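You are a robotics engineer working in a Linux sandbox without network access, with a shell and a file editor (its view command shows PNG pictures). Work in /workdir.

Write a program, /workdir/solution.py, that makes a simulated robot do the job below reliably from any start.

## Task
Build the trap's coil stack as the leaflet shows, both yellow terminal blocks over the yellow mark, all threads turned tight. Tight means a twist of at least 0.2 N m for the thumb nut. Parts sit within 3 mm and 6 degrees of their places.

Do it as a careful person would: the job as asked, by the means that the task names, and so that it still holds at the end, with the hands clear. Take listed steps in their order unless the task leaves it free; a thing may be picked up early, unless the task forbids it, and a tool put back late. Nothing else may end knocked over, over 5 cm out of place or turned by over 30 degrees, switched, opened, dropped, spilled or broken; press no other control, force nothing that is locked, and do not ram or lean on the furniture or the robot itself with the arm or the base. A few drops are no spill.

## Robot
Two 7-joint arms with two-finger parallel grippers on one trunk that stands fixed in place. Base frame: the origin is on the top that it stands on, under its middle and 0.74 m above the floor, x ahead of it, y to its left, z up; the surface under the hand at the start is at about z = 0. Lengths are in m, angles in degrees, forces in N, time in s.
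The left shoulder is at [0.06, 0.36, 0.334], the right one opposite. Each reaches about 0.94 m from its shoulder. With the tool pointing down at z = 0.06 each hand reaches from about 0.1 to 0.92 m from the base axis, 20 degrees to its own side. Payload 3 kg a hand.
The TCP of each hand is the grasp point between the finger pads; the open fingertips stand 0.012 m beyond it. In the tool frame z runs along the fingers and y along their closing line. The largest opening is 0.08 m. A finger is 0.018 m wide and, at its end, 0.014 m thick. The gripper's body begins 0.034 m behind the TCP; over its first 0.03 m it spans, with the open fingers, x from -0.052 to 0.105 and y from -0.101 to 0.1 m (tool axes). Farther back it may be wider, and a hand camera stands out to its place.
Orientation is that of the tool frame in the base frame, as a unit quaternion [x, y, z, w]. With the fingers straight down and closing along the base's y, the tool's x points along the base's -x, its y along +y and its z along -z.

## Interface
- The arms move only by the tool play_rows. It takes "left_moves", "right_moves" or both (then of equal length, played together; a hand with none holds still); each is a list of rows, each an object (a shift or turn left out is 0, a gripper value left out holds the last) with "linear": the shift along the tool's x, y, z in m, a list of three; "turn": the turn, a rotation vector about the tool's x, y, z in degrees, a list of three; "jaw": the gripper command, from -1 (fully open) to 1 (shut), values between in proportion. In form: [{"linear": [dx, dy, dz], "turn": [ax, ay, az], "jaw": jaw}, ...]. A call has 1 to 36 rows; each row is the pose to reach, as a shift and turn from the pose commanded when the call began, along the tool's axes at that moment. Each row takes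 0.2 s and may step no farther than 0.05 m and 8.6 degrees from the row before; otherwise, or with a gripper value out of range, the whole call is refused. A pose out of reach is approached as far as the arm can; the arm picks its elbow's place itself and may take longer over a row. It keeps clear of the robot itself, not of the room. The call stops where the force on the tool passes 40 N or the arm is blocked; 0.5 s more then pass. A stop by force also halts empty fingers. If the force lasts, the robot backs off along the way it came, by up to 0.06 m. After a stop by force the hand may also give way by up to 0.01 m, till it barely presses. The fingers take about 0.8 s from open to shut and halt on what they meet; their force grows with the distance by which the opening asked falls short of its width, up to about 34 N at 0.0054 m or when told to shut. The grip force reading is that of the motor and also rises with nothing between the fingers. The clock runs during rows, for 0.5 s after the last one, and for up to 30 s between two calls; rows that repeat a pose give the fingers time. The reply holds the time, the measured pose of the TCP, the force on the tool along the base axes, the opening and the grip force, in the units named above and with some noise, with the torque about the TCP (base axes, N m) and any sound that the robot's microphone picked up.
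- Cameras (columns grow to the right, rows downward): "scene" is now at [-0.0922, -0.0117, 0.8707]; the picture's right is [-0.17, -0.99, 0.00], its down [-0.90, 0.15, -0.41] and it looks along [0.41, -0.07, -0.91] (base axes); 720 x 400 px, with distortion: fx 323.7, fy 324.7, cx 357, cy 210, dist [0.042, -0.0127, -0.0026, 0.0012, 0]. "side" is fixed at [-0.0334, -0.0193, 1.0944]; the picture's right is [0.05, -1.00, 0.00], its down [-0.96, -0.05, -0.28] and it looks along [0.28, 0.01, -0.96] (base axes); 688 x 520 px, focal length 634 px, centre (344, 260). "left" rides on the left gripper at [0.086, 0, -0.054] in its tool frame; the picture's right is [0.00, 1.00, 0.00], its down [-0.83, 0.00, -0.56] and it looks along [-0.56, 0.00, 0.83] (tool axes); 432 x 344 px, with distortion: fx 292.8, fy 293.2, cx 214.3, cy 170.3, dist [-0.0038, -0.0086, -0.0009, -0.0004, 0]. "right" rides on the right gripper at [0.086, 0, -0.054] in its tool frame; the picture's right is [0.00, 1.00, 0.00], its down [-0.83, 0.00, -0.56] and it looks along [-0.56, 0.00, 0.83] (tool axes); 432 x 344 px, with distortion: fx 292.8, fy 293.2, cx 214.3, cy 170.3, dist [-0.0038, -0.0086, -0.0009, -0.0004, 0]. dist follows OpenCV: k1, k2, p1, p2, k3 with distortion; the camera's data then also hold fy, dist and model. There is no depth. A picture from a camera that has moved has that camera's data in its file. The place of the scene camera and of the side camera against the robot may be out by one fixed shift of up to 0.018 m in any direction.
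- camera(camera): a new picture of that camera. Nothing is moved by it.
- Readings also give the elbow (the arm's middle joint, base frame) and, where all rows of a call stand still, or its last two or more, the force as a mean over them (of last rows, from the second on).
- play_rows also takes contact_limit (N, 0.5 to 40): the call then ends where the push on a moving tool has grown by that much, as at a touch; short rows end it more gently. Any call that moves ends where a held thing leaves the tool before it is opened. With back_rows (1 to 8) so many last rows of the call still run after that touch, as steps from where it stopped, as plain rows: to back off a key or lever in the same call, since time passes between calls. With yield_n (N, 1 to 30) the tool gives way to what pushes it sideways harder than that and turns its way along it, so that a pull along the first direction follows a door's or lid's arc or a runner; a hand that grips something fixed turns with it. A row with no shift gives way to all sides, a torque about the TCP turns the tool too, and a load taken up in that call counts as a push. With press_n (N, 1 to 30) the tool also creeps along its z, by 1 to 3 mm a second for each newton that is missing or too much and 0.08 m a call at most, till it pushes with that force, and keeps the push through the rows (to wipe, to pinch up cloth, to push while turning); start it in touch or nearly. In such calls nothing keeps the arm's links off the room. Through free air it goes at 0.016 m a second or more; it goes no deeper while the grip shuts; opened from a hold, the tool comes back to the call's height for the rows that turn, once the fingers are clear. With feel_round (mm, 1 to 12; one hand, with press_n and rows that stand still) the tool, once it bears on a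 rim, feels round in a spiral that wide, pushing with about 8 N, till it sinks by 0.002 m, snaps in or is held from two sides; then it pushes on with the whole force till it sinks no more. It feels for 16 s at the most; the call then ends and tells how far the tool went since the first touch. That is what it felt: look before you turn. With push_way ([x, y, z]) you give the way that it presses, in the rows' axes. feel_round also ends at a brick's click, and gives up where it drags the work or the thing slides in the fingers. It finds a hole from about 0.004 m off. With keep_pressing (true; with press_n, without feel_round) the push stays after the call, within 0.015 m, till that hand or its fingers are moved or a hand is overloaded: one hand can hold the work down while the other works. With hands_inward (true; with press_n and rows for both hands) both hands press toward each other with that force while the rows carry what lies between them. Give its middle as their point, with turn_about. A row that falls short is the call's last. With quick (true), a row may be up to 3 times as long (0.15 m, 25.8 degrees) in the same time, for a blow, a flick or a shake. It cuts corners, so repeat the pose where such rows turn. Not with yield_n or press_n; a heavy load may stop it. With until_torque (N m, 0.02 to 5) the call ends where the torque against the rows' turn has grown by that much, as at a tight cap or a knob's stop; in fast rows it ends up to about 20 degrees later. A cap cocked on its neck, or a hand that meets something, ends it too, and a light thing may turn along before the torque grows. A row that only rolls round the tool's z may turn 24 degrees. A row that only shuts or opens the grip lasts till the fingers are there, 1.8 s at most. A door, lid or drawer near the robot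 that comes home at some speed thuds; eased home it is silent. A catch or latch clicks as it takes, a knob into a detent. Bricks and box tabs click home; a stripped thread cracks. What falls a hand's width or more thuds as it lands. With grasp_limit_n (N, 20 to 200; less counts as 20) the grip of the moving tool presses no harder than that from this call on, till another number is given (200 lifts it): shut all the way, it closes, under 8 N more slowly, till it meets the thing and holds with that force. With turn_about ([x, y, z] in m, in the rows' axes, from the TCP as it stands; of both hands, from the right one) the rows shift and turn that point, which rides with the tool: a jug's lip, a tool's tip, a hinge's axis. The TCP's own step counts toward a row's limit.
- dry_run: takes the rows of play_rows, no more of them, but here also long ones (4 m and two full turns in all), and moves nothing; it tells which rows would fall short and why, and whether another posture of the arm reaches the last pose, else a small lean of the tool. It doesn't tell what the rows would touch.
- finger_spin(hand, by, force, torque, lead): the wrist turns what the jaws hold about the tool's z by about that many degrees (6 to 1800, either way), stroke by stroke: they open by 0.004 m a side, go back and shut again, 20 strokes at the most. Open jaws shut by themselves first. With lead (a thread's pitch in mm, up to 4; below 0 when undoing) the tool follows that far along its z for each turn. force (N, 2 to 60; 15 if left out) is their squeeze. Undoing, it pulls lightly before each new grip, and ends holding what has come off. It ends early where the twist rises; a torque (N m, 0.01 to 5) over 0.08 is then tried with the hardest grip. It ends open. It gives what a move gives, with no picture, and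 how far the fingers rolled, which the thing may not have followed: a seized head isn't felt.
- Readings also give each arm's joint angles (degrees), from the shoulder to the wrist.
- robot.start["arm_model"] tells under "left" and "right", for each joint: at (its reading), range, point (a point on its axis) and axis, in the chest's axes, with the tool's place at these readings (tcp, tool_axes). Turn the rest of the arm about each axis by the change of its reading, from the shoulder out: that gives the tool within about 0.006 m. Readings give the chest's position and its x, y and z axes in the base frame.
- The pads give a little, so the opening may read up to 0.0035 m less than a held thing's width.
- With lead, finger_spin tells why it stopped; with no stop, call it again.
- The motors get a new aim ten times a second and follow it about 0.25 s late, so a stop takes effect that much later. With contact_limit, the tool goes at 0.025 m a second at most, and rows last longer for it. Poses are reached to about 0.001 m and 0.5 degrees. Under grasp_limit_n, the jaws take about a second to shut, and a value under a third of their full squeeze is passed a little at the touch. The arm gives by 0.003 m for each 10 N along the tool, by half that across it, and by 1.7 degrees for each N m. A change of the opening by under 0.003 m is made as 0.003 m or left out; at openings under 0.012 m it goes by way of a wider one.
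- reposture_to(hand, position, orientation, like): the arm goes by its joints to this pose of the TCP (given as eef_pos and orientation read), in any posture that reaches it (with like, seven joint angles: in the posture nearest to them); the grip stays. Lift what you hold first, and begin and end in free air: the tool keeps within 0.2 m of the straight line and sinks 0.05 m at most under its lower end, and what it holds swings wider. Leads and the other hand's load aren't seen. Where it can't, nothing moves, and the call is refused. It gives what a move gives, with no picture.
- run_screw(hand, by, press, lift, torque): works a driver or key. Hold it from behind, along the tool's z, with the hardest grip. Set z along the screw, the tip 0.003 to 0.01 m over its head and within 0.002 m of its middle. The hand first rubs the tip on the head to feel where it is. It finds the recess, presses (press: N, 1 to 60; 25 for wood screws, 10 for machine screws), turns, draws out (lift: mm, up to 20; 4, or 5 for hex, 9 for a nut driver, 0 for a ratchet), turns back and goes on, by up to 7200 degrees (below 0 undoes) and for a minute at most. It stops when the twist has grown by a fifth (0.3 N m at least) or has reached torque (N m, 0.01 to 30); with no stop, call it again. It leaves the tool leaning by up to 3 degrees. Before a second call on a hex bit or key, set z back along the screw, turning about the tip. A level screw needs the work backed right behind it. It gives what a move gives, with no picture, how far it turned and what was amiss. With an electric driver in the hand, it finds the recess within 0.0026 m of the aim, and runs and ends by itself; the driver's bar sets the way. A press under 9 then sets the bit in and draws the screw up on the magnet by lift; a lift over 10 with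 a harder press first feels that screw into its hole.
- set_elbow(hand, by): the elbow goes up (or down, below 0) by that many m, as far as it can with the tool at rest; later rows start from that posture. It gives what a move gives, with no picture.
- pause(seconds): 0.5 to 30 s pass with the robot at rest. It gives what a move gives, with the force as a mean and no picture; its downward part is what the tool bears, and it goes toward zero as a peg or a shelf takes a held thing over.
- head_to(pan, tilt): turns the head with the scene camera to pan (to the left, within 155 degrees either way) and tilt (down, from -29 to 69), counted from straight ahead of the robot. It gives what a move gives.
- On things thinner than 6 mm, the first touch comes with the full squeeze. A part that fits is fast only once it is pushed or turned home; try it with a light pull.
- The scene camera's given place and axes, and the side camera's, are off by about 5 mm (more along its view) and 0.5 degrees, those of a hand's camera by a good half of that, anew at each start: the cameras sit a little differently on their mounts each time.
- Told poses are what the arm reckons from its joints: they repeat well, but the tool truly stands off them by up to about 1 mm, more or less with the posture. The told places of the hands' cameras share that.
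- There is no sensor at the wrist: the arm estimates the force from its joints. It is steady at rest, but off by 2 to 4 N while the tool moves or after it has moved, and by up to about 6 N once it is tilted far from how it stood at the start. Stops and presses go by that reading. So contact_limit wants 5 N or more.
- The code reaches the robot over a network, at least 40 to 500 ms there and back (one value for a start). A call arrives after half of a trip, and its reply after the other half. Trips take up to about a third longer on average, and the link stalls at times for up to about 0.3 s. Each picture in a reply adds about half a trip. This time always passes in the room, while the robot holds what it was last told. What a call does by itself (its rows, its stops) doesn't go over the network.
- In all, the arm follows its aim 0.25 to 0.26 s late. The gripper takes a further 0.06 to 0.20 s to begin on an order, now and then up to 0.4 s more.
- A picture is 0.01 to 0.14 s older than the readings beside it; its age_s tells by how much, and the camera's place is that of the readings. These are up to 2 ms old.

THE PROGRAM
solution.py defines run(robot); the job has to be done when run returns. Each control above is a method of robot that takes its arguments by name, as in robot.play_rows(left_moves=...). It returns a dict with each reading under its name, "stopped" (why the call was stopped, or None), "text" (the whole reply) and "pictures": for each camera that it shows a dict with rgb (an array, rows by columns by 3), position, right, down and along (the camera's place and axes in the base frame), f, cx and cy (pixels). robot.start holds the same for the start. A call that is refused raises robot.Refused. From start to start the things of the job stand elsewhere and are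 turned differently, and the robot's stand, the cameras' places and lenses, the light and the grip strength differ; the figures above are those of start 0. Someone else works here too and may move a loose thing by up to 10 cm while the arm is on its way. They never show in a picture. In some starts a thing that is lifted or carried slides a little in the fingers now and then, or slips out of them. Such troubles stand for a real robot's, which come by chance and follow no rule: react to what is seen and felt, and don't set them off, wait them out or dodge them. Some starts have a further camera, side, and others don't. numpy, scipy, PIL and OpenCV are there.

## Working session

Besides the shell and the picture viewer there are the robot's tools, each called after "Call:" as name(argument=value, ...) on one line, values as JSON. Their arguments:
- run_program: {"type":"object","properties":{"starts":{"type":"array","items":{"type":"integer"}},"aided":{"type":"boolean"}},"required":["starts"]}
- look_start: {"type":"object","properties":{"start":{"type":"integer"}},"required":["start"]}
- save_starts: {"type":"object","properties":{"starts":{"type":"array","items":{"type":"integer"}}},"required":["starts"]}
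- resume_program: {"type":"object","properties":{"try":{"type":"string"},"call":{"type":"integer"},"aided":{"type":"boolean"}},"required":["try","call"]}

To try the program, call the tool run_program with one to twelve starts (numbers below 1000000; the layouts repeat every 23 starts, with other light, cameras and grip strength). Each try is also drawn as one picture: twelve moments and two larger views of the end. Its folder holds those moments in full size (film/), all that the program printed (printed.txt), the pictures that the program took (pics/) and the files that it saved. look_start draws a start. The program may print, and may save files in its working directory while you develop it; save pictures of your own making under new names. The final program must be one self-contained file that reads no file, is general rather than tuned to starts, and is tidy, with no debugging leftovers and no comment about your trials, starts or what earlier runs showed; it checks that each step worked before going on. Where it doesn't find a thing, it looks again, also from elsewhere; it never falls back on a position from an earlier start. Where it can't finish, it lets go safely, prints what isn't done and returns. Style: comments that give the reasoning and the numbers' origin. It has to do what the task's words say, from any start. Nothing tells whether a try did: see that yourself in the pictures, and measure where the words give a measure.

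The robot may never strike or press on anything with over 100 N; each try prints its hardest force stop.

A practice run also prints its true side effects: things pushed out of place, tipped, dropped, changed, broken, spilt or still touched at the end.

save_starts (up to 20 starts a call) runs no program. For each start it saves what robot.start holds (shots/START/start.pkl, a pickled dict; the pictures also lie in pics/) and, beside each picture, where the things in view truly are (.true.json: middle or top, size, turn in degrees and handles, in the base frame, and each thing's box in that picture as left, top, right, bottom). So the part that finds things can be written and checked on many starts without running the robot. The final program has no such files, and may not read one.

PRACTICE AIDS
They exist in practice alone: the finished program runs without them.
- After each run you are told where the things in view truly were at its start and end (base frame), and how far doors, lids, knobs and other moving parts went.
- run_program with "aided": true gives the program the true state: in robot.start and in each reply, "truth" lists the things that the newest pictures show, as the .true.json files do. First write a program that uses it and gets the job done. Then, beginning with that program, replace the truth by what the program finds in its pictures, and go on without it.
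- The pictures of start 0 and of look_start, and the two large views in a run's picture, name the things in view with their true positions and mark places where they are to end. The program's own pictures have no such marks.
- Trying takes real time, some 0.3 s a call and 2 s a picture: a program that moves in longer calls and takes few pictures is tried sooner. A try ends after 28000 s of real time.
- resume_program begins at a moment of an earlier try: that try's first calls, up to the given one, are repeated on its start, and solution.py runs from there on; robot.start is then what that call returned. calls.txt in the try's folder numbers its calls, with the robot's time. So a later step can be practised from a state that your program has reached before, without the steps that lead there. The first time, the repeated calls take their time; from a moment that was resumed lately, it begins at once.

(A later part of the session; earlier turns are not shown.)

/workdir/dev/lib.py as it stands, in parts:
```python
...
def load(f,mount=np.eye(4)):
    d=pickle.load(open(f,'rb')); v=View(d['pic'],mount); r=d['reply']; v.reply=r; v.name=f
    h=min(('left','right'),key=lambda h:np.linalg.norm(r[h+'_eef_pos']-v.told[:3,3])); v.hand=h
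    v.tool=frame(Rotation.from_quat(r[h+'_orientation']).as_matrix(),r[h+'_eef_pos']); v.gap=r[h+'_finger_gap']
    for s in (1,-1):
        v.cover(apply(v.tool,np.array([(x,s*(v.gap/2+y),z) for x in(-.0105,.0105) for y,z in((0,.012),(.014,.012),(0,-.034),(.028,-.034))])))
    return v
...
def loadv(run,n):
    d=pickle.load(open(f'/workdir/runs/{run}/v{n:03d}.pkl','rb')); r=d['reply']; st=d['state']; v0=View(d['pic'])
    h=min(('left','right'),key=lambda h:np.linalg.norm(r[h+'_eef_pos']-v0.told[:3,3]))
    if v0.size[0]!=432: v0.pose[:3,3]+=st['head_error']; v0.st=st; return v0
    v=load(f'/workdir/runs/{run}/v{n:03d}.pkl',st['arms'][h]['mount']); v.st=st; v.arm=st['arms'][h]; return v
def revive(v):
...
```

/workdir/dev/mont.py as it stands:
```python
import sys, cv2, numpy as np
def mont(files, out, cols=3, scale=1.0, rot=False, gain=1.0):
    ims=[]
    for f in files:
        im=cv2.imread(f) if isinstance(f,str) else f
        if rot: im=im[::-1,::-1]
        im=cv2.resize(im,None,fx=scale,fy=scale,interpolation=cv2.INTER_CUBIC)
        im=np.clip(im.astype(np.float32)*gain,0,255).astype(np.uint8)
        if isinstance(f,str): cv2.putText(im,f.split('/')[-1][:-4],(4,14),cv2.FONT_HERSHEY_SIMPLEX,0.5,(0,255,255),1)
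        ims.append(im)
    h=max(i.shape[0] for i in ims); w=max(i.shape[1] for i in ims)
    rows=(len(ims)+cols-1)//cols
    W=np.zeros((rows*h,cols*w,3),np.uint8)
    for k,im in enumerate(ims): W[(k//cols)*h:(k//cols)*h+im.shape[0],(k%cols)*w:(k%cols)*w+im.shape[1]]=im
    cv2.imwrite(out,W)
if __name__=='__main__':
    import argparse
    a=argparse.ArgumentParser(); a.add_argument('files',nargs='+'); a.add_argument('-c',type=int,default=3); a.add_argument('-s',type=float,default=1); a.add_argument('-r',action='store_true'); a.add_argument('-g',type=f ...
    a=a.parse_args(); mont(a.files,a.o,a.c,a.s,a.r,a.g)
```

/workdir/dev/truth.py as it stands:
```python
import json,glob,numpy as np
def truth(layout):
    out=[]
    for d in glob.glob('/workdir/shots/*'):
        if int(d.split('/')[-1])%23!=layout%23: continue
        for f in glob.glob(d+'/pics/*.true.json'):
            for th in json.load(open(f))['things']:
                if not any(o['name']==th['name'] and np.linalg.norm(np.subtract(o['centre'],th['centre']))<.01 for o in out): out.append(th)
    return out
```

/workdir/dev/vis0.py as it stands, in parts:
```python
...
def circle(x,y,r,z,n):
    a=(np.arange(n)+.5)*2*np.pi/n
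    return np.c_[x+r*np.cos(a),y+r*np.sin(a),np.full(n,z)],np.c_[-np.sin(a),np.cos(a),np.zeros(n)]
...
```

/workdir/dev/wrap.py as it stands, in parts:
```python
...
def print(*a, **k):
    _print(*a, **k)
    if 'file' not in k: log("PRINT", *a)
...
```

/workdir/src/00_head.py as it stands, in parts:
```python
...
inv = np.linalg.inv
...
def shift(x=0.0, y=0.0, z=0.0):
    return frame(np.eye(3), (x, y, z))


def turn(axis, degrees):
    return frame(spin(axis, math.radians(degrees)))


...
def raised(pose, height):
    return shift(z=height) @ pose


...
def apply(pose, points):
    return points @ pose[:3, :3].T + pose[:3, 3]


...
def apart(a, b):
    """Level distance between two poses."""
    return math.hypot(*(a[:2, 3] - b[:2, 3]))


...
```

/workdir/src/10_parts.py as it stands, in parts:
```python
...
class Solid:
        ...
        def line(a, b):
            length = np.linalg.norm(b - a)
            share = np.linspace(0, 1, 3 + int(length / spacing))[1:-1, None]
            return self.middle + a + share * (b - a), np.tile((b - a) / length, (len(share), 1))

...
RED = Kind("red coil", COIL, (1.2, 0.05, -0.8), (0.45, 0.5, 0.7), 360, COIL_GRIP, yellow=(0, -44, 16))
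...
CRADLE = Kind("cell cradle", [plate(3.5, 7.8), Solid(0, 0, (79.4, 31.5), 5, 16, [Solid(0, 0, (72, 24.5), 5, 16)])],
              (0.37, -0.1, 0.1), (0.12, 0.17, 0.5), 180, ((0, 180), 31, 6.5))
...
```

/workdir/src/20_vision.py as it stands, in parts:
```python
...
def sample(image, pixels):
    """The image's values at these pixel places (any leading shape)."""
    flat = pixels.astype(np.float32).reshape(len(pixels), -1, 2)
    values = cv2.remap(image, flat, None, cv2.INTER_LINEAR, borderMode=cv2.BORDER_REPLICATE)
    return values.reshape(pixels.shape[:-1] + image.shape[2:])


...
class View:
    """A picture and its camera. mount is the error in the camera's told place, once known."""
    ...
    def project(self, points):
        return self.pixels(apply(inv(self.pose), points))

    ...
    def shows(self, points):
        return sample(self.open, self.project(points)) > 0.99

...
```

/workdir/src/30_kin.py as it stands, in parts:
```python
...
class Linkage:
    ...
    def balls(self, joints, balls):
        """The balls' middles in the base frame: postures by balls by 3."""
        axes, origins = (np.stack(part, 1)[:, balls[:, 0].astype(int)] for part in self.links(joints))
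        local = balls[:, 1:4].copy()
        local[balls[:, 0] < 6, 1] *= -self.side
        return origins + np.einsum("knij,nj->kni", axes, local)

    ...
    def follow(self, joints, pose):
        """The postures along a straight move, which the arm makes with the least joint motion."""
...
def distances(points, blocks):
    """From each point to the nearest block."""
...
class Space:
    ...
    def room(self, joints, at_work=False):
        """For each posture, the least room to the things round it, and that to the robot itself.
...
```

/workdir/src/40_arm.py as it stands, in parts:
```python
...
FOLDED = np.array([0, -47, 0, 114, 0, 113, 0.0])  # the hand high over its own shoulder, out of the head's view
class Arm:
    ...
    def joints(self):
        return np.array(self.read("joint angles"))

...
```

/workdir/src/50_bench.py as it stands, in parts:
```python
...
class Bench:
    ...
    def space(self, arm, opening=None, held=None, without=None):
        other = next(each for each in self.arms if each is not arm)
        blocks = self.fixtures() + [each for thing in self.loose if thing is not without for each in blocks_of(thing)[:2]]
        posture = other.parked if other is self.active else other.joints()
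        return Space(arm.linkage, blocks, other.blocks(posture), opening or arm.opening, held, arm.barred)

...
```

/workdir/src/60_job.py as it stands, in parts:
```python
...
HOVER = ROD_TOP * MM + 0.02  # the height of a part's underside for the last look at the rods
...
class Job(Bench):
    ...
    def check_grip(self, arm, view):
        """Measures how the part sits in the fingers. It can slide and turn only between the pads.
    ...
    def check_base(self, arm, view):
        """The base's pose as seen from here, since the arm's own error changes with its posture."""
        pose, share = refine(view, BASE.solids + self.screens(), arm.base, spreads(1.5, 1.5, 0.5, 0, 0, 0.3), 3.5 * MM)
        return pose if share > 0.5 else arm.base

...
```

```bash
cd /workdir && sed -n 18,75p runs/019_start135/log.txt | cut -c1-230; sed -n 50,140p runs/019_start133/log.txt | cut -c1-190
```

```text
[  44.6|    55] #16 repost r  p=[387.4 -27.4 226.2] F=[-1.6, 0.3, -0.3] gap=80.0/0.0 dq=6.8 q=[  35.   -5.   10.  142.    1.   43. -166.]  
[  44.6|    57] #17 camera right
[  44.6|    59]   calibrate (22.6s) right mount [-1.01  0.4   0.4  -0.06  0.1   0.14] base [350.   -50.26] -90.14
[  44.6|    73]   note (14.4s) cradle 570.7,264.0,117 m0.77; clamp 134.7,-151.8,37 m0.63; blue 408.8,-291.2,-98 m0.59; red 153.9,55.9,-11 m0.45; cell 367.2,108.3,113 m0.57; sleeve(s90 z-0) 447.3,361.6,31 m0.51; sleeve 321.4,174.3,
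[  44.6|    73]   choose_pick (0.2s) right red coil at [153.93  55.88] tilt 0 cost 1.91
[  44.6|    73]   route (0.0s) 3 postures
[  51.2|    77] #18 repost r  p=[387.5 -26.9 306.3] F=[-1.2, 0.3, -0.8] gap=80.0/0.0 dq=0.2 q=[  42.  -12.    3.  136.    1.   56. -165.]  
[  53.3|    80] #19 repost r  p=[154.3  56.3  88.6] F=[-1.0, 1.6, 0.8] gap=80.0/0.1 dq=1.3 q=[  28.   15.   44.  150.  -28.   22. -161.]  
[  53.3|    81] #20 camera right
[  53.3|    89]   note (7.3s) red 152.3,58.8,-12 m0.63
[  56.9|    91] #21 play_r r  p=[151.9  58.9  53.6] F=[-1.5, 0.1, 1.1] gap=80.0/0.1   
[  59.9|    94] #22 play_r r {'contact_limit': 7} p=[151.9  59.2  18.6] F=[-0.6, -0.1, 1.7] gap=80.0/0.1   
[  61.6|    96] #23 play_r r {'grasp_limit_n': 200} p=[152.1  59.   18.7] F=[-1.2, 0.1, 1.5] gap=73.8/29.7   
[  63.0|    98] #24 play_r r  p=[152.2  58.4  88.2] F=[-1.5, -0.3, -4.8] gap=73.8/30.0   
[  63.0|    98]   choose_entry (0.0s) cost 2.25 turn 0 drop 0.0
[  63.0|    98]   route (0.0s) 3 postures
[  64.5|   100] #25 repost r  p=[258.3  10.7 158.3] F=[-1.9, 1.9, -3.5] gap=73.8/30.0 dq=6.1 q=[  32.   -2.   31.  150.   -9.   36. -153.]  
[  66.1|   102] #26 repost r  p=[350.3 -50.9 146.7] F=[-1.2, 1.0, -3.7] gap=73.8/30.3 dq=9.5 q=[  27.   -1.   20.  152.    0.   29. -133.]  
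[  66.1|   104] #27 camera right
[  66.1|   105]   grip red coil [-1.08 -0.31  0.3  -0.13 -0.14 -0.36] share~0.70
[  66.1|   105]   refine check_base [-0.    0.02 -0.46  0.   -0.   -0.2 ] share 0.94
[  67.8|   106] #28 play_r r  p=[350.8 -50.6 131.6] F=[0.1, 0.9, -3.6] gap=73.8/29.9   
[  69.4|   108] #29 play_r r {'contact_limit': 7} p=[350.9 -50.8 119.8] F=[-0.4, 1.0, -2.6] gap=73.8/29.8   
[  75.7|   117] #30 play_r r {'contact_limit': 12} p=[350.9 -50.5  32.7] F=[-3.3, -0.9, 3.2] gap=73.8/29.8   
[  77.7|   120] #31 play_r r  p=[350.9 -50.6  32.7] F=[-1.1, 1.0, 0.2] gap=80.0/0.0   
[  79.5|   122] #32 play_r r  p=[350.2 -50.6 146.2] F=[-1.3, 0.4, -0.8] gap=80.0/0.1   
[  79.5|   123] #33 camera right
[  79.5|   124]   refine check_base [-0.01 -0.04 -0.44 -0.   -0.   -0.13] share 0.83
[  79.5|   124]   refine sits [ 0.56  0.45 -0.06  0.03 -0.12 -0.05] share 0.84
[  79.5|   124]   choose_pick (0.3s) left cell cradle at [570.68 264.03] tilt 15 cost 4.19
[  81.6|   125] #34 play_r l  p=[294.2 360.1 628.8] F=[0.0, 0.5, -0.5] gap=46.0/0.2   
[  85.7|   130] #35 repost r  p=[ 294.2 -360.   629.4] F=[1.1, 0.4, 0.3] gap=80.0/0.0 dq=0.1 q=[  0. -47.   0. 114.   0. 113.   0.]  
[  89.0|   132] #36 repost l  p=[565.9 273.5  89.4] F=[1.0, -0.5, -0.4] gap=46.0/0.0 dq=1.1 q=[  6.  19.   5. 138.  36.  18.  93.]  
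[  89.0|   134] #37 camera left
[  89.0|   137]   note (3.3s) cradle 576.3,271.6,116 m0.72; sleeve 447.4,271.4,-0 m0.45
[  92.3|   140] #38 play_r l  p=[574.  277.   54.7] F=[0.7, 0.1, -0.5] gap=46.0/0.0   
[  95.3|   142] #39 play_r l {'contact_limit': 7} p=[576.  272.3  20.1] F=[0.4, -0.9, -0.8] gap=46.0/0.1   
[  96.7|   144] #40 play_r l {'grasp_limit_n': 200} p=[575.9 272.3  20.1] F=[0.3, -0.8, -0.8] gap=0.0/22.2   
[  96.7|   144] PRINT Trying again: the jaws shut to 0 mm, which is not a cell cradle.
[  98.0|   145] #41 play_r l  p=[575.9 272.3  20.1] F=[0.3, -0.9, -0.9] gap=30.0/0.1   
[  99.4|   147] #42 play_r l  p=[571.7 279.9  84. ] F=[0.1, 0.2, -1.4] gap=30.0/0.1   
[ 101.6|   149] #43 repost l  p=[551.2 230.2 187. ] F=[0.9, 0.9, -0.3] gap=30.0/0.0 dq=2.6 q=[ 17.   6.  -2. 135.   0.  39.  74.]  
[ 101.6|   151] #44 camera left
[ 101.6|   154]   note (3.0s) cradle 603.4,349.4,117 m0.77; sleeve 448.5,270.9,0 m0.57; sleeve 446.6,368.3,0 m0.54
[ 101.6|   154] PRINT Trying again: neither arm can reach the cell cradle.
[ 106.9|   158] #45 repost l  p=[565.7 372.  185.1] F=[0.2, 0.0, -0.2] gap=30.0/0.1 dq=12.6 q=[ 19.   3. -17. 145.  52.  16. 103.]  
[ 106.9|   159] #46 camera left
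[ 106.9|   160]   note (1.7s) cradle 603.2,349.1,117 m0.85; sleeve 448.3,269.8,-0 m0.43
[ 106.9|   161] PRINT Trying again: neither arm can reach the cell cradle.
[ 114.2|   166] #47 repost l  p=[583.8 382.9 186.9] F=[-0.5, 0.5, -0.4] gap=30.0/0.0 dq=2.9 q=[ -5.   8.   3. 132.  -1.  40. -62.]  
[ 114.2|   167] #48 camera left
[ 114.2|   170]   note (2.2s) cradle 603.4,349.3,117 m0.82; sleeve 446.1,367.2,-0 m0.59; sleeve 448.1,269.5,0 m0.49
[ 114.2|   170] PRINT Trying again: neither arm can reach the cell cradle.
[ 119.0|   173] #49 repost l  p=[602.5 388.5 186.7] F=[-0.5, 0.9, -1.1] gap=30.0/0.0 dq=2.3 q=[ -8.  11.   5. 128.  -1.  41. -92.]  
[ 119.0|   174] #50 camera left
[ 119.0|   178]   note (4.0s) cradle 603.3,349.3,117 m0.79; cell 367.5,114.7,111 m0.45; sleeve 446.0,367.3,-0 m0.44; sleeve 448.3,269.8,-0 m0.44
[ 119.0|   178] PRINT Trying again: neither arm can reach the cell cradle.
[ 126.5|   184] #51 repost l  p=[570.  329.3 186.5] F=[-0.2, 1.7, -1.9] gap=30.0/0.0 dq=3.1 q=[ 11.   6.  -7. 135.   1.  39.  32.]  
[  83.7|   129] #37 camera right
[  83.7|   133]   note (3.7s) cradle 507.6,229.8,3 m0.71
[  87.2|   136] #38 play_r r  p=[507.5 229.9  53.1] F=[0.2, 1.5, 0.1] gap=46.0/0.0   
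[  90.2|   138] #39 play_r r {'contact_limit': 7} p=[507.4 230.   18.4] F=[1.6, -0.1, -1.7] gap=46.0/0.1   
[  91.8|   140] #40 play_r r {'grasp_limit_n': 200} p=[507.5 230.   18.5] F=[1.3, -0.4, -1.6] gap=30.8/43.8   
[  93.2|   142] #41 play_r r  p=[508.1 229.   87.8] F=[-0.1, 0.9, -2.7] gap=30.8/43.7   
[  93.2|   143]   choose_entry (0.0s) cost 2.61 turn 180 drop 0.0
[  97.1|   148] #42 repost r  p=[ 349.2 -149.6  146.8] F=[0.2, 1.5, -1.5] gap=30.4/42.3 dq=1.9 q=[ -5. -14.  46. 163.  21.  28. -69.]  
[  97.1|   149] #43 camera right
[  97.1|   149]   grip cell cradle [-0.47  0.13  2.94 -0.17 -0.02  0.27] share~0.66
[  97.1|   149]   refine check_base [ 0.12  0.23  0.42 -0.   -0.   -0.09] share 0.97
[  97.1|   149] PRINT Trying again: the cell cradle cannot go on as it is held.
[  98.5|   151] #44 play_r r  p=[ 348.9 -148.9  158.1] F=[0.4, 1.5, -2.3] gap=30.4/43.4   
[  98.5|   151]   choose_pick (0.2s) right cell cradle at [360.  80.] tilt 0 cost 1.52
[ 101.2|   155] #45 repost r  p=[360.5  79.5  91.2] F=[1.6, 0.6, -2.5] gap=30.4/42.5 dq=1.0 q=[ 42.  22.  13. 131. -10.  28. -27.]  
[ 102.3|   156] #46 play_r r  p=[360.4  79.5  47. ] F=[1.6, 0.5, -0.7] gap=30.4/42.7   
[ 105.0|   160] #47 play_r r {'contact_limit': 7} p=[360.6  79.6  22.7] F=[-0.4, 1.2, -0.8] gap=30.4/42.9   row 9: TOUCH
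[ 106.4|   161] #48 play_r r  p=[360.6  79.7  22.7] F=[-0.3, 1.0, -0.8] gap=46.4/0.1   
[ 107.7|   162] #49 play_r r  p=[359.8  79.   91.2] F=[-0.8, 0.6, -1.4] gap=46.4/0.0   
[ 107.7|   162]   choose_pick (0.3s) right cell cradle at [360.  80.] tilt 0 cost 1.38
[ 108.9|   164] #50 repost r  p=[360.1  79.9  88.5] F=[1.5, 0.7, -1.1] gap=46.4/0.1 dq=0.3 q=[ 43.  22.  12. 131. -10.  28. -27.]  
[ 108.9|   165] #51 camera right
[ 108.9|   166]   note (1.5s) cradle 360.1,80.6,90 m0.64; sleeve 391.6,230.5,0 m0.74
[ 112.0|   168] #52 play_r r  p=[360.2  80.6  53.4] F=[1.2, 2.5, -0.9] gap=46.4/0.0   
[ 114.9|   171] #53 play_r r {'contact_limit': 7} p=[360.   80.8  18.2] F=[0.0, 1.6, -0.5] gap=46.4/0.0   
[ 116.1|   173] #54 play_r r {'grasp_limit_n': 200} p=[360.1  80.9  18.4] F=[-0.1, 1.8, -0.5] gap=30.8/43.7   
[ 117.4|   174] #55 play_r r  p=[360.   80.   88.4] F=[-1.2, 2.4, -2.3] gap=30.8/44.3   
[ 117.4|   174]   choose_entry (0.1s) cost 2.42 turn 180 drop 0.0
[ 117.4|   174]   route (0.0s) 3 postures
[ 118.7|   176] #56 repost r  p=[360.1  79.2 167.9] F=[1.2, 0.5, -0.7] gap=30.8/44.0 dq=0.4 q=[ 40.  12.  16. 131.  -5.  38. -30.]  
[ 121.4|   179] #57 repost r  p=[ 349.3 -149.2  146.2] F=[1.1, 0.1, -1.6] gap=30.8/44.1 dq=0.6 q=[  6. -12.  34. 163.  15.  27. -64.]  
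[ 121.4|   180] #58 camera right
[ 121.4|   181]   grip cell cradle [ 0.2   0.21 -1.36 -0.23 -0.01 -0.22] share~0.66
[ 121.4|   181]   refine check_base [ 0.    0.31  0.51 -0.   -0.   -0.2 ] share 0.99
[ 123.6|   183] #59 play_r r  p=[ 350.3 -149.6  130.7] F=[0.1, 1.1, -1.5] gap=30.8/43.5   
[ 125.2|   184] #60 play_r r {'contact_limit': 7} p=[ 350.3 -149.5  118.4] F=[-0.6, 1.6, 0.1] gap=30.8/43.7   
[ 130.2|   190] #61 play_r r {'contact_limit': 12} p=[ 349.9 -149.3   54.5] F=[1.2, 0.6, 0.7] gap=30.8/44.1   row 20: TOUCH
[ 131.6|   194] #62 play_r r {'contact_limit': 12} p=[ 350.1 -149.4   54.4] F=[1.7, 1.9, -0.8] gap=30.8/44.3   row 1: TOUCH
[ 132.7|   195] #63 play_r r  p=[ 350.1 -149.4   54.4] F=[2.4, 0.4, -0.7] gap=45.6/0.2   
[ 134.3|   197] #64 play_r r  p=[ 349.9 -149.7  145.7] F=[0.5, 1.1, -0.1] gap=45.6/0.1   
[ 134.3|   198] #65 camera right
[ 134.3|   198]   refine check_base [-0.06  0.48  1.06  0.    0.   -0.1 ] share 0.89
[ 134.3|   198]   refine sits [ 0.49  0.08  0.07 -0.05  0.11 -0.29] share 0.79
[ 134.3|   198]   choose_pick (0.2s) right glass cell at [111.5  225.51] tilt -15 cost 5.34
[ 136.3|   200] #66 play_r r  p=[ 350.4 -149.7  145.6] F=[0.6, 1.1, -0.1] gap=36.9/0.0   
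[ 138.5|   201] #67 repost r  p=[117.3 217.2  95.8] F=[-0.4, 0.6, 1.1] gap=36.9/0.0 dq=0.7 q=[ 47.  30.  34. 128. -17.  17. -34.]  
[ 138.5|   203] #68 camera right
[ 138.5|   205]   note (1.6s) cell 108.1,225.2,120 m0.59
[ 141.1|   206] #69 play_r r  p=[111.4 220.4  61.1] F=[0.6, 0.6, -0.4] gap=36.9/0.0   
[ 144.1|   208] #70 play_r r {'contact_limit': 7} p=[109.2 224.2  30.3] F=[-0.5, -0.1, 0.1] gap=36.9/0.0   
[ 146.0|   210] #71 play_r r {'grasp_limit_n': 20} p=[109.2 224.2  30.3] F=[-0.4, 0.1, -0.2] gap=21.3/17.0   
[ 147.4|   212] #72 play_r r  p=[113.6 215.6  98.8] F=[0.4, -0.8, -0.1] gap=21.3/16.8   
[ 147.4|   212]   choose_entry (0.1s) cost 3.17 turn 180 drop 0.0
[ 150.9|   218] #73 repost r  p=[ 349.8 -150.7  154.2] F=[0.9, 0.8, -0.3] gap=21.3/21.5 dq=0.3 q=[ 26. -13.  12. 166.  41.  22. -90.]  
[ 150.9|   219] #74 camera right
[ 150.9|   219]   grip glass cell [-0.04 -0.16  0.52 -0.05  1.76  0.39] share~0.67
[ 150.9|   219]   refine check_base [ 0.33  0.09  1.25 -0.    0.   -0.01] share 0.88
[ 152.7|   221] #75 play_r r  p=[ 348.8 -150.5   87.1] F=[0.5, 2.4, 0.0] gap=21.3/21.2   
[ 153.9|   222] #76 play_r r {'contact_limit': 7} p=[ 349.6 -150.7   84.6] F=[0.4, 0.6, 0.0] gap=21.3/21.5   row 2: TOUCH
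[ 155.2|   225] #77 play_r r {'contact_limit': 7} p=[ 349.6 -150.6   84.2] F=[0.9, 1.1, -2.3] gap=21.3/21.4   row 2: TOUCH
[ 156.3|   226] #78 play_r r {'contact_limit': 7} p=[ 349.9 -150.3   83.8] F=[1.2, 0.7, -0.7] gap=21.3/21.5   row 2: TOUCH
[ 157.6|   228] #79 play_r r {'contact_limit': 7} p=[ 349.6 -150.    83.2] F=[0.0, 1.0, 0.7] gap=21.3/21.1   row 2: TOUCH
[ 158.7|   229] #80 play_r r {'contact_limit': 7} p=[ 349.9 -149.9   82.8] F=[-0.1, 1.0, 2.3] gap=21.3/21.2   row 2: TOUCH
[ 159.9|   231] #81 play_r r {'contact_limit': 7} p=[ 350.1 -150.    81.7] F=[0.5, 1.6, 0.4] gap=21.3/21.4   row 3: TOUCH
[ 159.9|   231] PRINT The glass cell did not go on; aiming anew.
[ 161.3|   233] #82 play_r r  p=[ 348.6 -150.7  156.4] F=[1.2, 1.1, -0.5] gap=21.3/21.0   
[ 161.3|   234] #83 camera right
[ 161.3|   234]   grip glass cell [-1.34 -0.39 -0.26  0.05 -1.49 -0.28] share~0.51
[ 161.3|   234]   refine check_base [ 0.2   0.28  0.94 -0.   -0.   -0.1 ] share 0.90
[ 163.1|   235] #84 play_r r  p=[ 348.7 -152.    87.4] F=[0.1, 0.2, 0.8] gap=21.3/21.3   
[ 164.6|   238] #85 play_r r {'contact_limit': 7} p=[ 349.1 -152.3   81.9] F=[0.9, 0.8, 0.8] gap=21.3/21.4   row 3: TOUCH
[ 165.8|   240] #86 play_r r {'contact_limit': 7} p=[ 349.1 -152.2   81. ] F=[1.5, 0.1, -0.8] gap=21.3/21.5   row 2: TOUCH
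[ 167.1|   242] #87 play_r r {'contact_limit': 7} p=[ 348.9 -152.4   80. ] F=[1.6, 0.4, -0.5] gap=21.3/21.5   row 2: TOUCH
[ 168.2|   244] #88 play_r r {'contact_limit': 7} p=[ 349.  -152.4   79.1] F=[0.1, 0.4, -0.9] gap=21.3/21.3   row 2: TOUCH
[ 169.4|   246] #89 play_r r {'contact_limit': 7} p=[ 348.7 -152.6   78.4] F=[0.0, 0.0, -1.1] gap=21.3/21.8   row 2: TOUCH
[ 170.7|   248] #90 play_r r {'contact_limit': 7} p=[ 348.9 -152.7   77.6] F=[0.0, 0.2, -0.8] gap=21.3/21.5   row 2: TOUCH
[ 170.7|   248] PRINT The glass cell did not go on; aiming anew.
[ 172.2|   250] #91 play_r r  p=[ 347.7 -152.5  155.3] F=[1.3, 0.3, -2.9] gap=21.3/21.6   
[ 172.2|   251] #92 camera right
[ 172.2|   252]   grip glass cell [ 1.74  0.03  2.06 -0.01 -6.42  0.44] share~0.63
[ 172.2|   252]   refine check_base [ 0.45  0.16  1.02 -0.    0.   -0.07] share 0.92
[ 175.4|   255] #93 play_r r  p=[ 348.4 -150.6   89.3] F=[-0.5, -0.9, -1.6] gap=21.3/21.3   
[ 176.7|   257] #94 play_r r {'contact_limit': 7} p=[ 348.8 -150.4   81.5] F=[1.8, 0.4, 0.8] gap=21.3/21.6   
[ 179.1|   261] #95 play_r r {'contact_limit': 6} p=[ 348.4 -143.4   81.6] F=[0.6, 0.0, 1.8] gap=21.3/21.8   
[ 180.2|   263] #96 play_r r {'contact_limit': 7} p=[ 349.3 -146.6   77.7] F=[1.8, 0.8, 5.3] gap=21.3/21.3   
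[ 181.6|   266] #97 play_r r {'contact_limit': 7} p=[ 348.7 -147.5   75.7] F=[1.2, 0.9, 0.7] gap=21.3/21.2   row 2: TOUCH
[ 182.7|   269] #98 play_r r {'contact_limit': 7} p=[ 348.9 -147.3   75.8] F=[0.4, 2.3, -0.6] gap=21.3/21.4   row 2: TOUCH
[ 182.7|   269] PRINT The glass cell did not go on; aiming anew.
[ 185.1|   272] #99 play_r r  p=[ 348.7 -146.5  157.2] F=[-0.1, 0.6, -0.3] gap=21.3/21.4   
[ 185.1|   272] PRINT Trying again: the glass cell does not go on.
[ 185.1|   272]   choose_pick (0.1s) right glass cell at [360.  80.] tilt 0 cost 1.80
```

```bash
cd /workdir/dev && cat > t_allow.py <<'E'
from lib import *
for run,n,kind,place in (('019_start118',25,RED,shift(z=.014)),('019_start133',43,CRADLE,shift(z=.036)@turn('z',180))):
    v=loadv(run,n); j=revive(v); arm=j.active; j.arms[0].parked=FOLDED; j.check_grip(arm,v)
    seat=j.check_base(arm,v)@place@inv(arm.held.pose); rise=HOVER-place[2,3]
    path=arm.joints()[None]
    for pose in (raised(seat,rise-.015),seat): path=np.vstack([path,arm.linkage.follow(path[-1],pose)])
    sp=j.space(arm,kind.opening); th,it=sp.room(path,True)
    print(np.c_[path.round(1),th*1e3,it*1e3].round(1))
    B=arm.linkage.balls(path[-1:],sp.hand)[0]; d=distances(B,sp.blocks)-sp.hand[:,4]; i=d.argmin(); print(sp.hand[i],B[i],[(t.kind.name,t.pose[:2,3]) for t in j.loose if apart(t.pose,j.base)<.2])
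E
python t_allow.py
```

```text
[[   9.7  -14.1   42.5  163.8   20.2   28.3 -146.1   39.2  113.4]
 [   9.7  -14.1   42.5  163.8   20.2   28.3 -146.1   39.2  113.4]
 [   8.8  -12.3   43.2  164.    19.1   26.2 -145.5   34.3  111.5]
 [   7.8  -10.4   44.   164.2   17.5   24.2 -144.7   29.6  109.6]
 [   7.6  -10.4   44.   164.2   17.3   24.2 -144.5   29.3  109.7]
 [   7.6  -10.4   44.   164.2   17.3   24.2 -144.5   29.3  109.7]
 [   5.9   -7.5   45.2  164.4   14.7   21.4 -142.7   25.3  106.1]
 [   3.6   -4.4   46.5  164.5   10.2   18.6 -139.6   23.6  101.4]
 [   0.8   -1.    47.5  164.5    3.3   15.9 -134.8   22.5   95.4]
 [  -1.5    2.8   46.8  164.3   -7.8   13.6 -127.1   20.7   88.2]
 [   0.1    6.8   41.5  163.4  -21.9   12.2 -117.    15.8   78.4]
 [   4.6    9.9   34.7  162.   -31.5   11.4 -110.     9.9   79.8]
 [   8.6   12.6   29.2  160.8  -38.2   10.3 -104.9    6.1   84.6]
 [  12.7   15.1   24.   159.5  -44.1    9.2 -100.3    4.8   91.4]
 [  16.5   17.6   19.3  158.1  -49.1    7.9  -96.1    4.4   99.6]
 [  16.3   17.5   19.5  158.1  -48.8    7.9  -96.3    4.6   99.6]]
[ 6.     0.     0.045 -0.064  0.03 ] [ 0.3   -0.145  0.096] [('thumb nut', array([ 0.428, -0.229])), ('spacer sleeve', array([0.212, 0.075])), ('spacer sleeve', array([0.286, 0.074])), ('spacer sleeve', array([ 0.147, -0.071]))]
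[[ -3.2 -13.8  44.  163.2  20.1  28.3 -67.8  48.2 115.1]
 [ -3.2 -13.8  44.  163.2  20.1  28.3 -67.8  48.2 115.1]
 [ -3.9 -12.4  44.5 163.4  19.2  26.7 -67.3  44.5 113.8]
 [ -4.8 -10.8  45.1 163.5  18.1  25.2 -66.6  41.2 112.5]
 [ -4.9 -10.8  45.2 163.5  17.9  25.1 -66.5  41.  112.5]
 [ -4.9 -10.8  45.2 163.5  17.9  25.1 -66.5  41.  112.5]
 [ -6.5  -8.   46.4 163.7  15.4  22.4 -64.7  37.4 109. ]
 [ -8.8  -4.9  47.7 163.8  11.2  19.6 -61.8  35.  104.3]
 [-11.6  -1.6  48.8 163.8   4.7  16.9 -57.3  34.   98.4]
 [-14.    2.2  48.6 163.7  -5.6  14.5 -50.1  32.3  91.3]
 [-13.2   6.3  44.2 163.  -19.4  13.  -40.3  25.6  81.6]
 [ -8.9   9.6  37.3 161.7 -29.7  12.2 -32.8  20.2  81.3]
 [ -4.9  12.3  31.8 160.5 -36.5  11.2 -27.7   9.8  85.3]
 [ -5.2  12.2  32.3 160.4 -36.   11.2 -28.   10.8  85.6]]
[6.    0.    0.03  0.002 0.011] [ 0.32  -0.15   0.056] [('spacer sleeve', array([ 0.487, -0.015]))]
```

```bash
cd /workdir/dev && cat > t_wall.py <<'E'
from lib import *
def top(v,base,z=0.0,s=.0012):
    xs=np.arange(-.78,.78,s); ys=np.arange(.48,.12,-s)
    P=apply(base,np.dstack([*np.meshgrid(xs,ys),np.full((len(ys),len(xs)),z)]))
    px=v.project(P); im=sample(v.image,px)*sample(np.ones_like(v.open)*1,px)[...,None]
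    ok=(px>=0).all(2)&(px<v.size).all(2); im=im*ok[...,None]
    im=np.clip(im[:,:,::-1]*170/np.percentile(im,85),0,255).astype(np.uint8).copy()
    for y in (.2,.315,.385): cv2.line(im,(0,int((.48-y)/s)),(len(xs),int((.48-y)/s)),(0,255,255),1)
    return im
ims=[]
for r in ('019_start135','019_start127','019_start126','019_start116'):
    for n in (4,3,2,5):
        try: v=loadv(r,n); break
        except FileNotFoundError: pass
    st=loadv(r,int(sorted(glob.glob(f'/workdir/runs/{r}/v*.pkl'))[12][-7:-4])).st
    v.pose[:3,3]+=st['head_error']; ims.append(top(v,st['base']))
cv2.imwrite('/tmp/a.png',np.vstack(ims))
E
python t_wall.py
```

```text
(no output)
```

View /tmp/a.png

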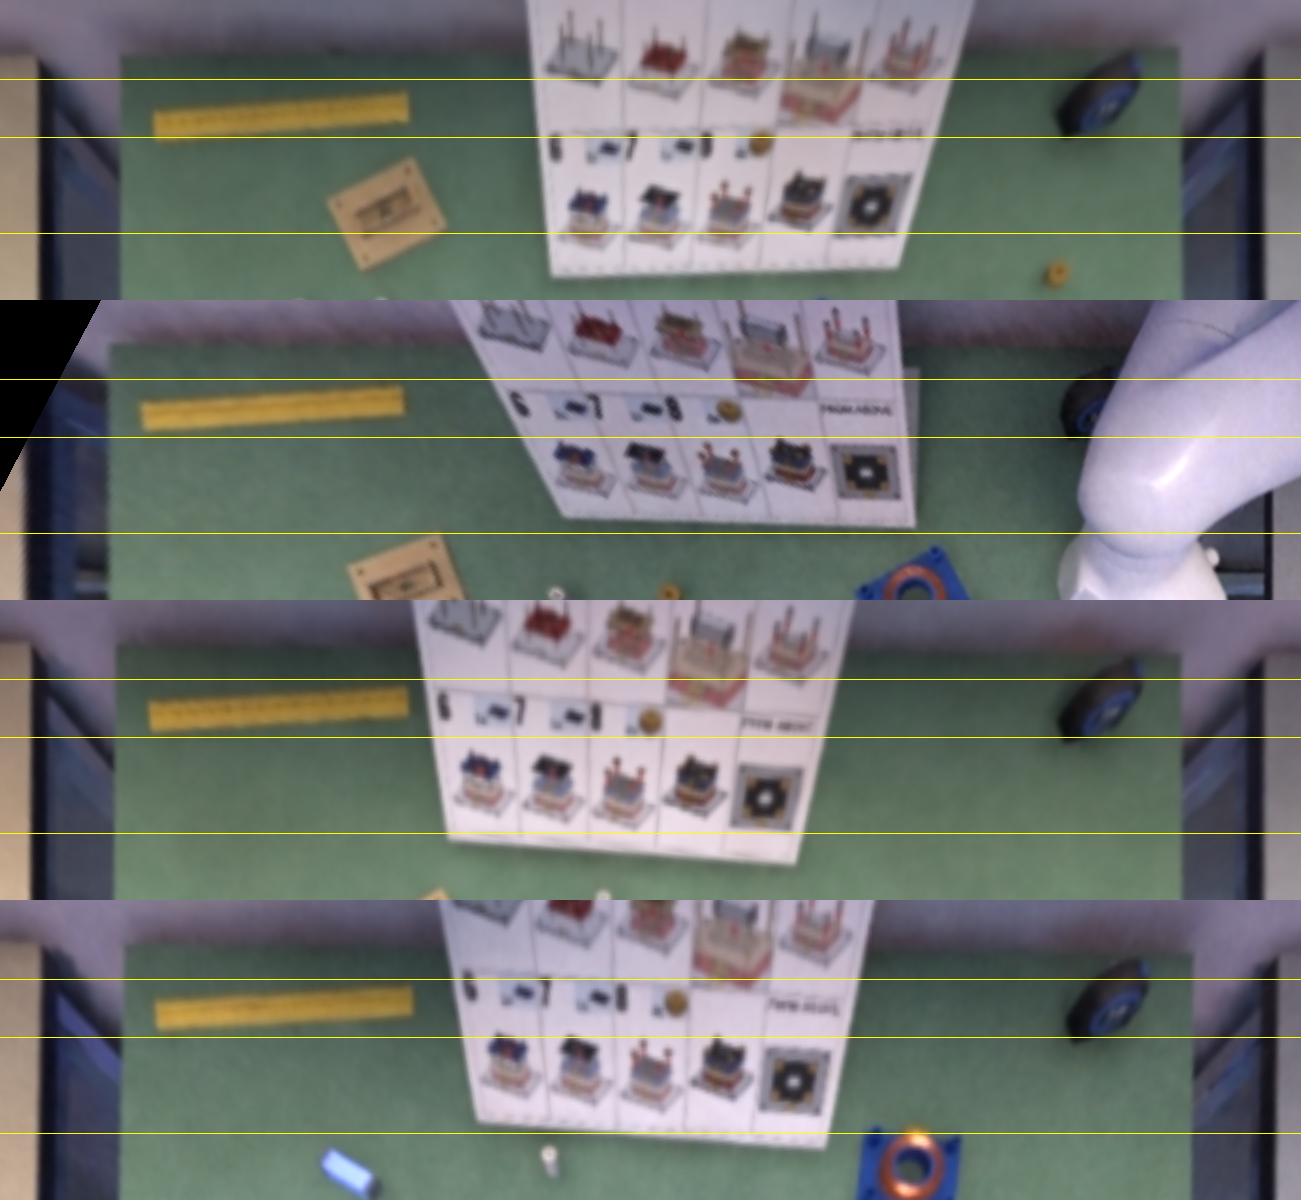

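```bash
cd /workdir/dev && cat > t_wall2.py <<'E'
from lib import *
c=[]
for f in sorted(glob.glob('/workdir/runs/019_start135/v*.pkl')+glob.glob('/workdir/runs/019_start127/v*.pkl')+glob.glob('/workdir/runs/019_start117/v*.pkl')):
    d=pickle.load(open(f,'rb')); v=View(d['pic']); b=d['state']['base']
    if b is None: continue
    pts=apply(b,np.array([(x,.41,z) for x in (-.6,-.5,-.4,-.3,.3,.4,.5,.6) for z in (.05,.12,.2,.3)])); cc=apply(inv(v.pose),pts); n=(v.shows(pts)&(cc[:,2]>.05)).sum()
    c.append((n,f,v,b))
c.sort(key=lambda x:-x[0]); ims=[]
hand=[x for x in c if x[2].size[0]==432][:3]; head=[x for x in c if x[2].size[0]!=432]; head=[head[0],[h for h in head if '135' in h[1]][1]]
for n,f,v,b in hand+head:
    im=np.clip(v.image[:,:,::-1]*170/np.percentile(v.image,85),0,255).astype(np.uint8).copy(); print(n,f,apply(inv(b),v.pose[:3,3]))
    for x in (-.45,.45):
      for y,col in ((.385,(0,255,255)),(.42,(0,0,255))):
        for z in np.arange(0,.6,.05):
            p=apply(b,np.array([[x,y,z]]))
            if apply(inv(v.pose),p)[0,2]>.03: cv2.circle(im,tuple(v.project(p)[0].astype(int)),2,col,-1)
    ims.append(im)
a=np.hstack(ims[:3]); b=np.hstack([cv2.resize(i,(648,360)) for i in ims[3:]]); cv2.imwrite('/tmp/a.png',np.vstack([a,b]))
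E
python t_wall2.py
```

```text
Traceback (most recent call last):
  File "/workdir/dev/t_wall2.py", line 9, in <module>
    hand=[x for x in c if x[2].size[0]==432][:3]; head=[x for x in c if x[2].size[0]!=432]; head=[head[0],[h for h in head if '135' in h[1]][1]]
                                                                                                          ~~~~~~~~~~~~~~~~~~~~~~~~~~~~~~~~~~^^^
IndexError: list index out of range
```

View /tmp/a.png

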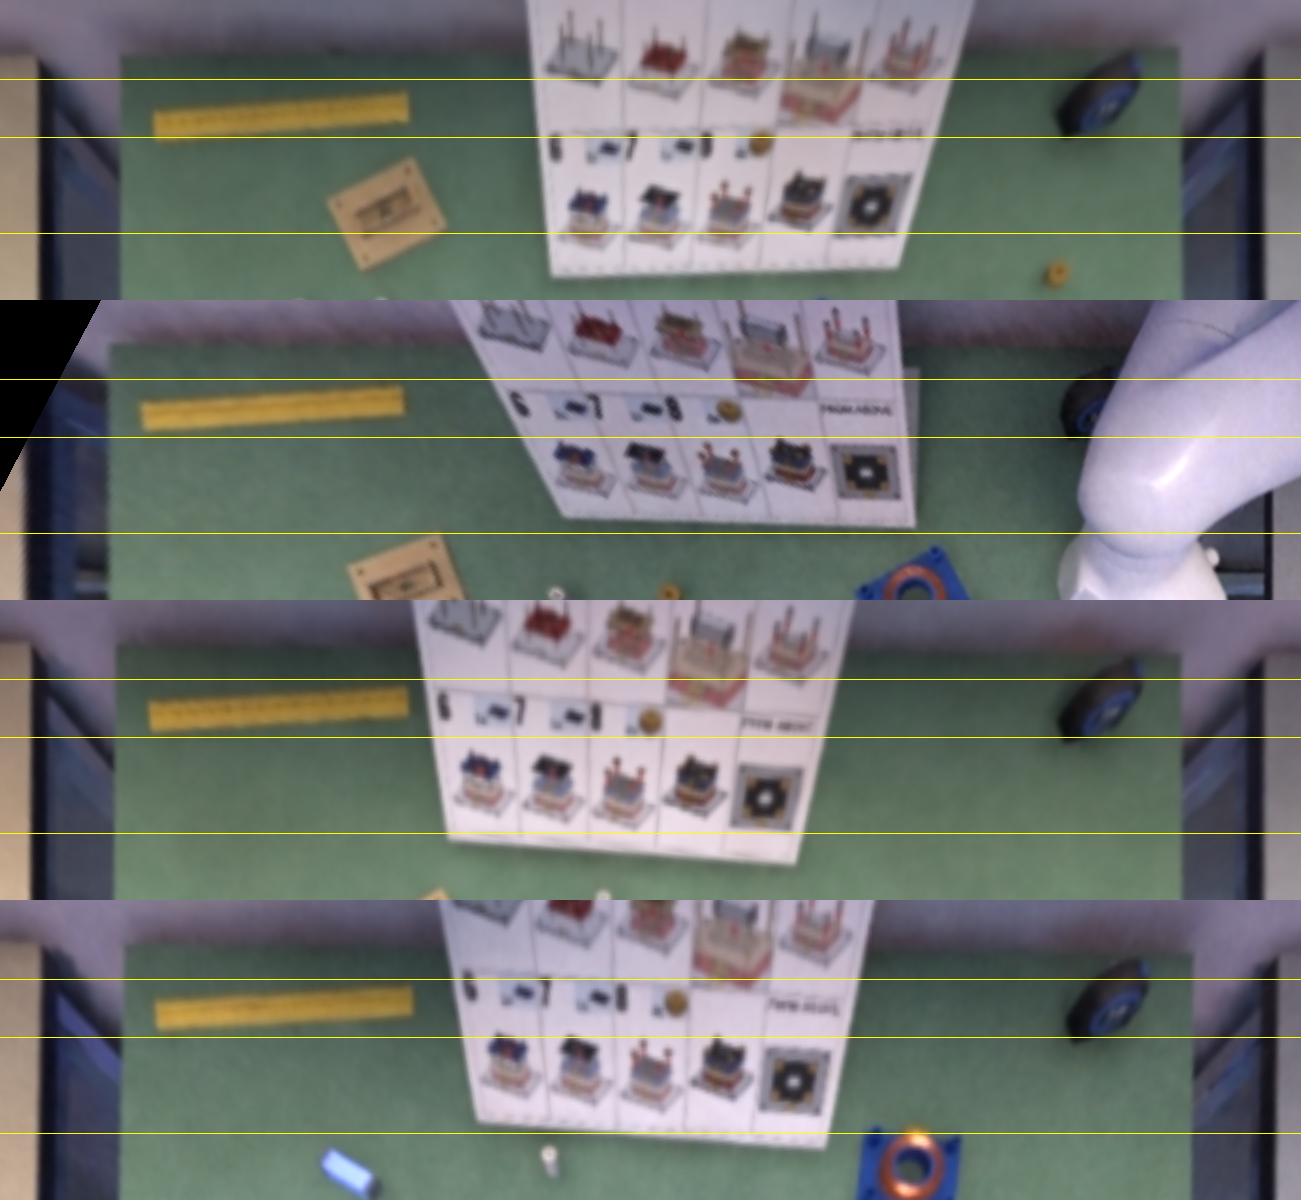

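```bash
cd /workdir/dev && sed -i "s/if '135' in h\[1\]\]\[1\]/if '135' in h[1]][0]/" t_wall2.py && python t_wall2.py
```

```text
8 /workdir/runs/019_start117/v165.pkl [-0.52   0.003  0.323]
6 /workdir/runs/019_start117/v152.pkl [0.26  0.003 0.321]
6 /workdir/runs/019_start117/v154.pkl [0.436 0.026 0.321]
32 /workdir/runs/019_start117/v004.pkl [ 0.118 -0.429  0.873]
32 /workdir/runs/019_start135/v004.pkl [-0.042 -0.439  0.871]
```

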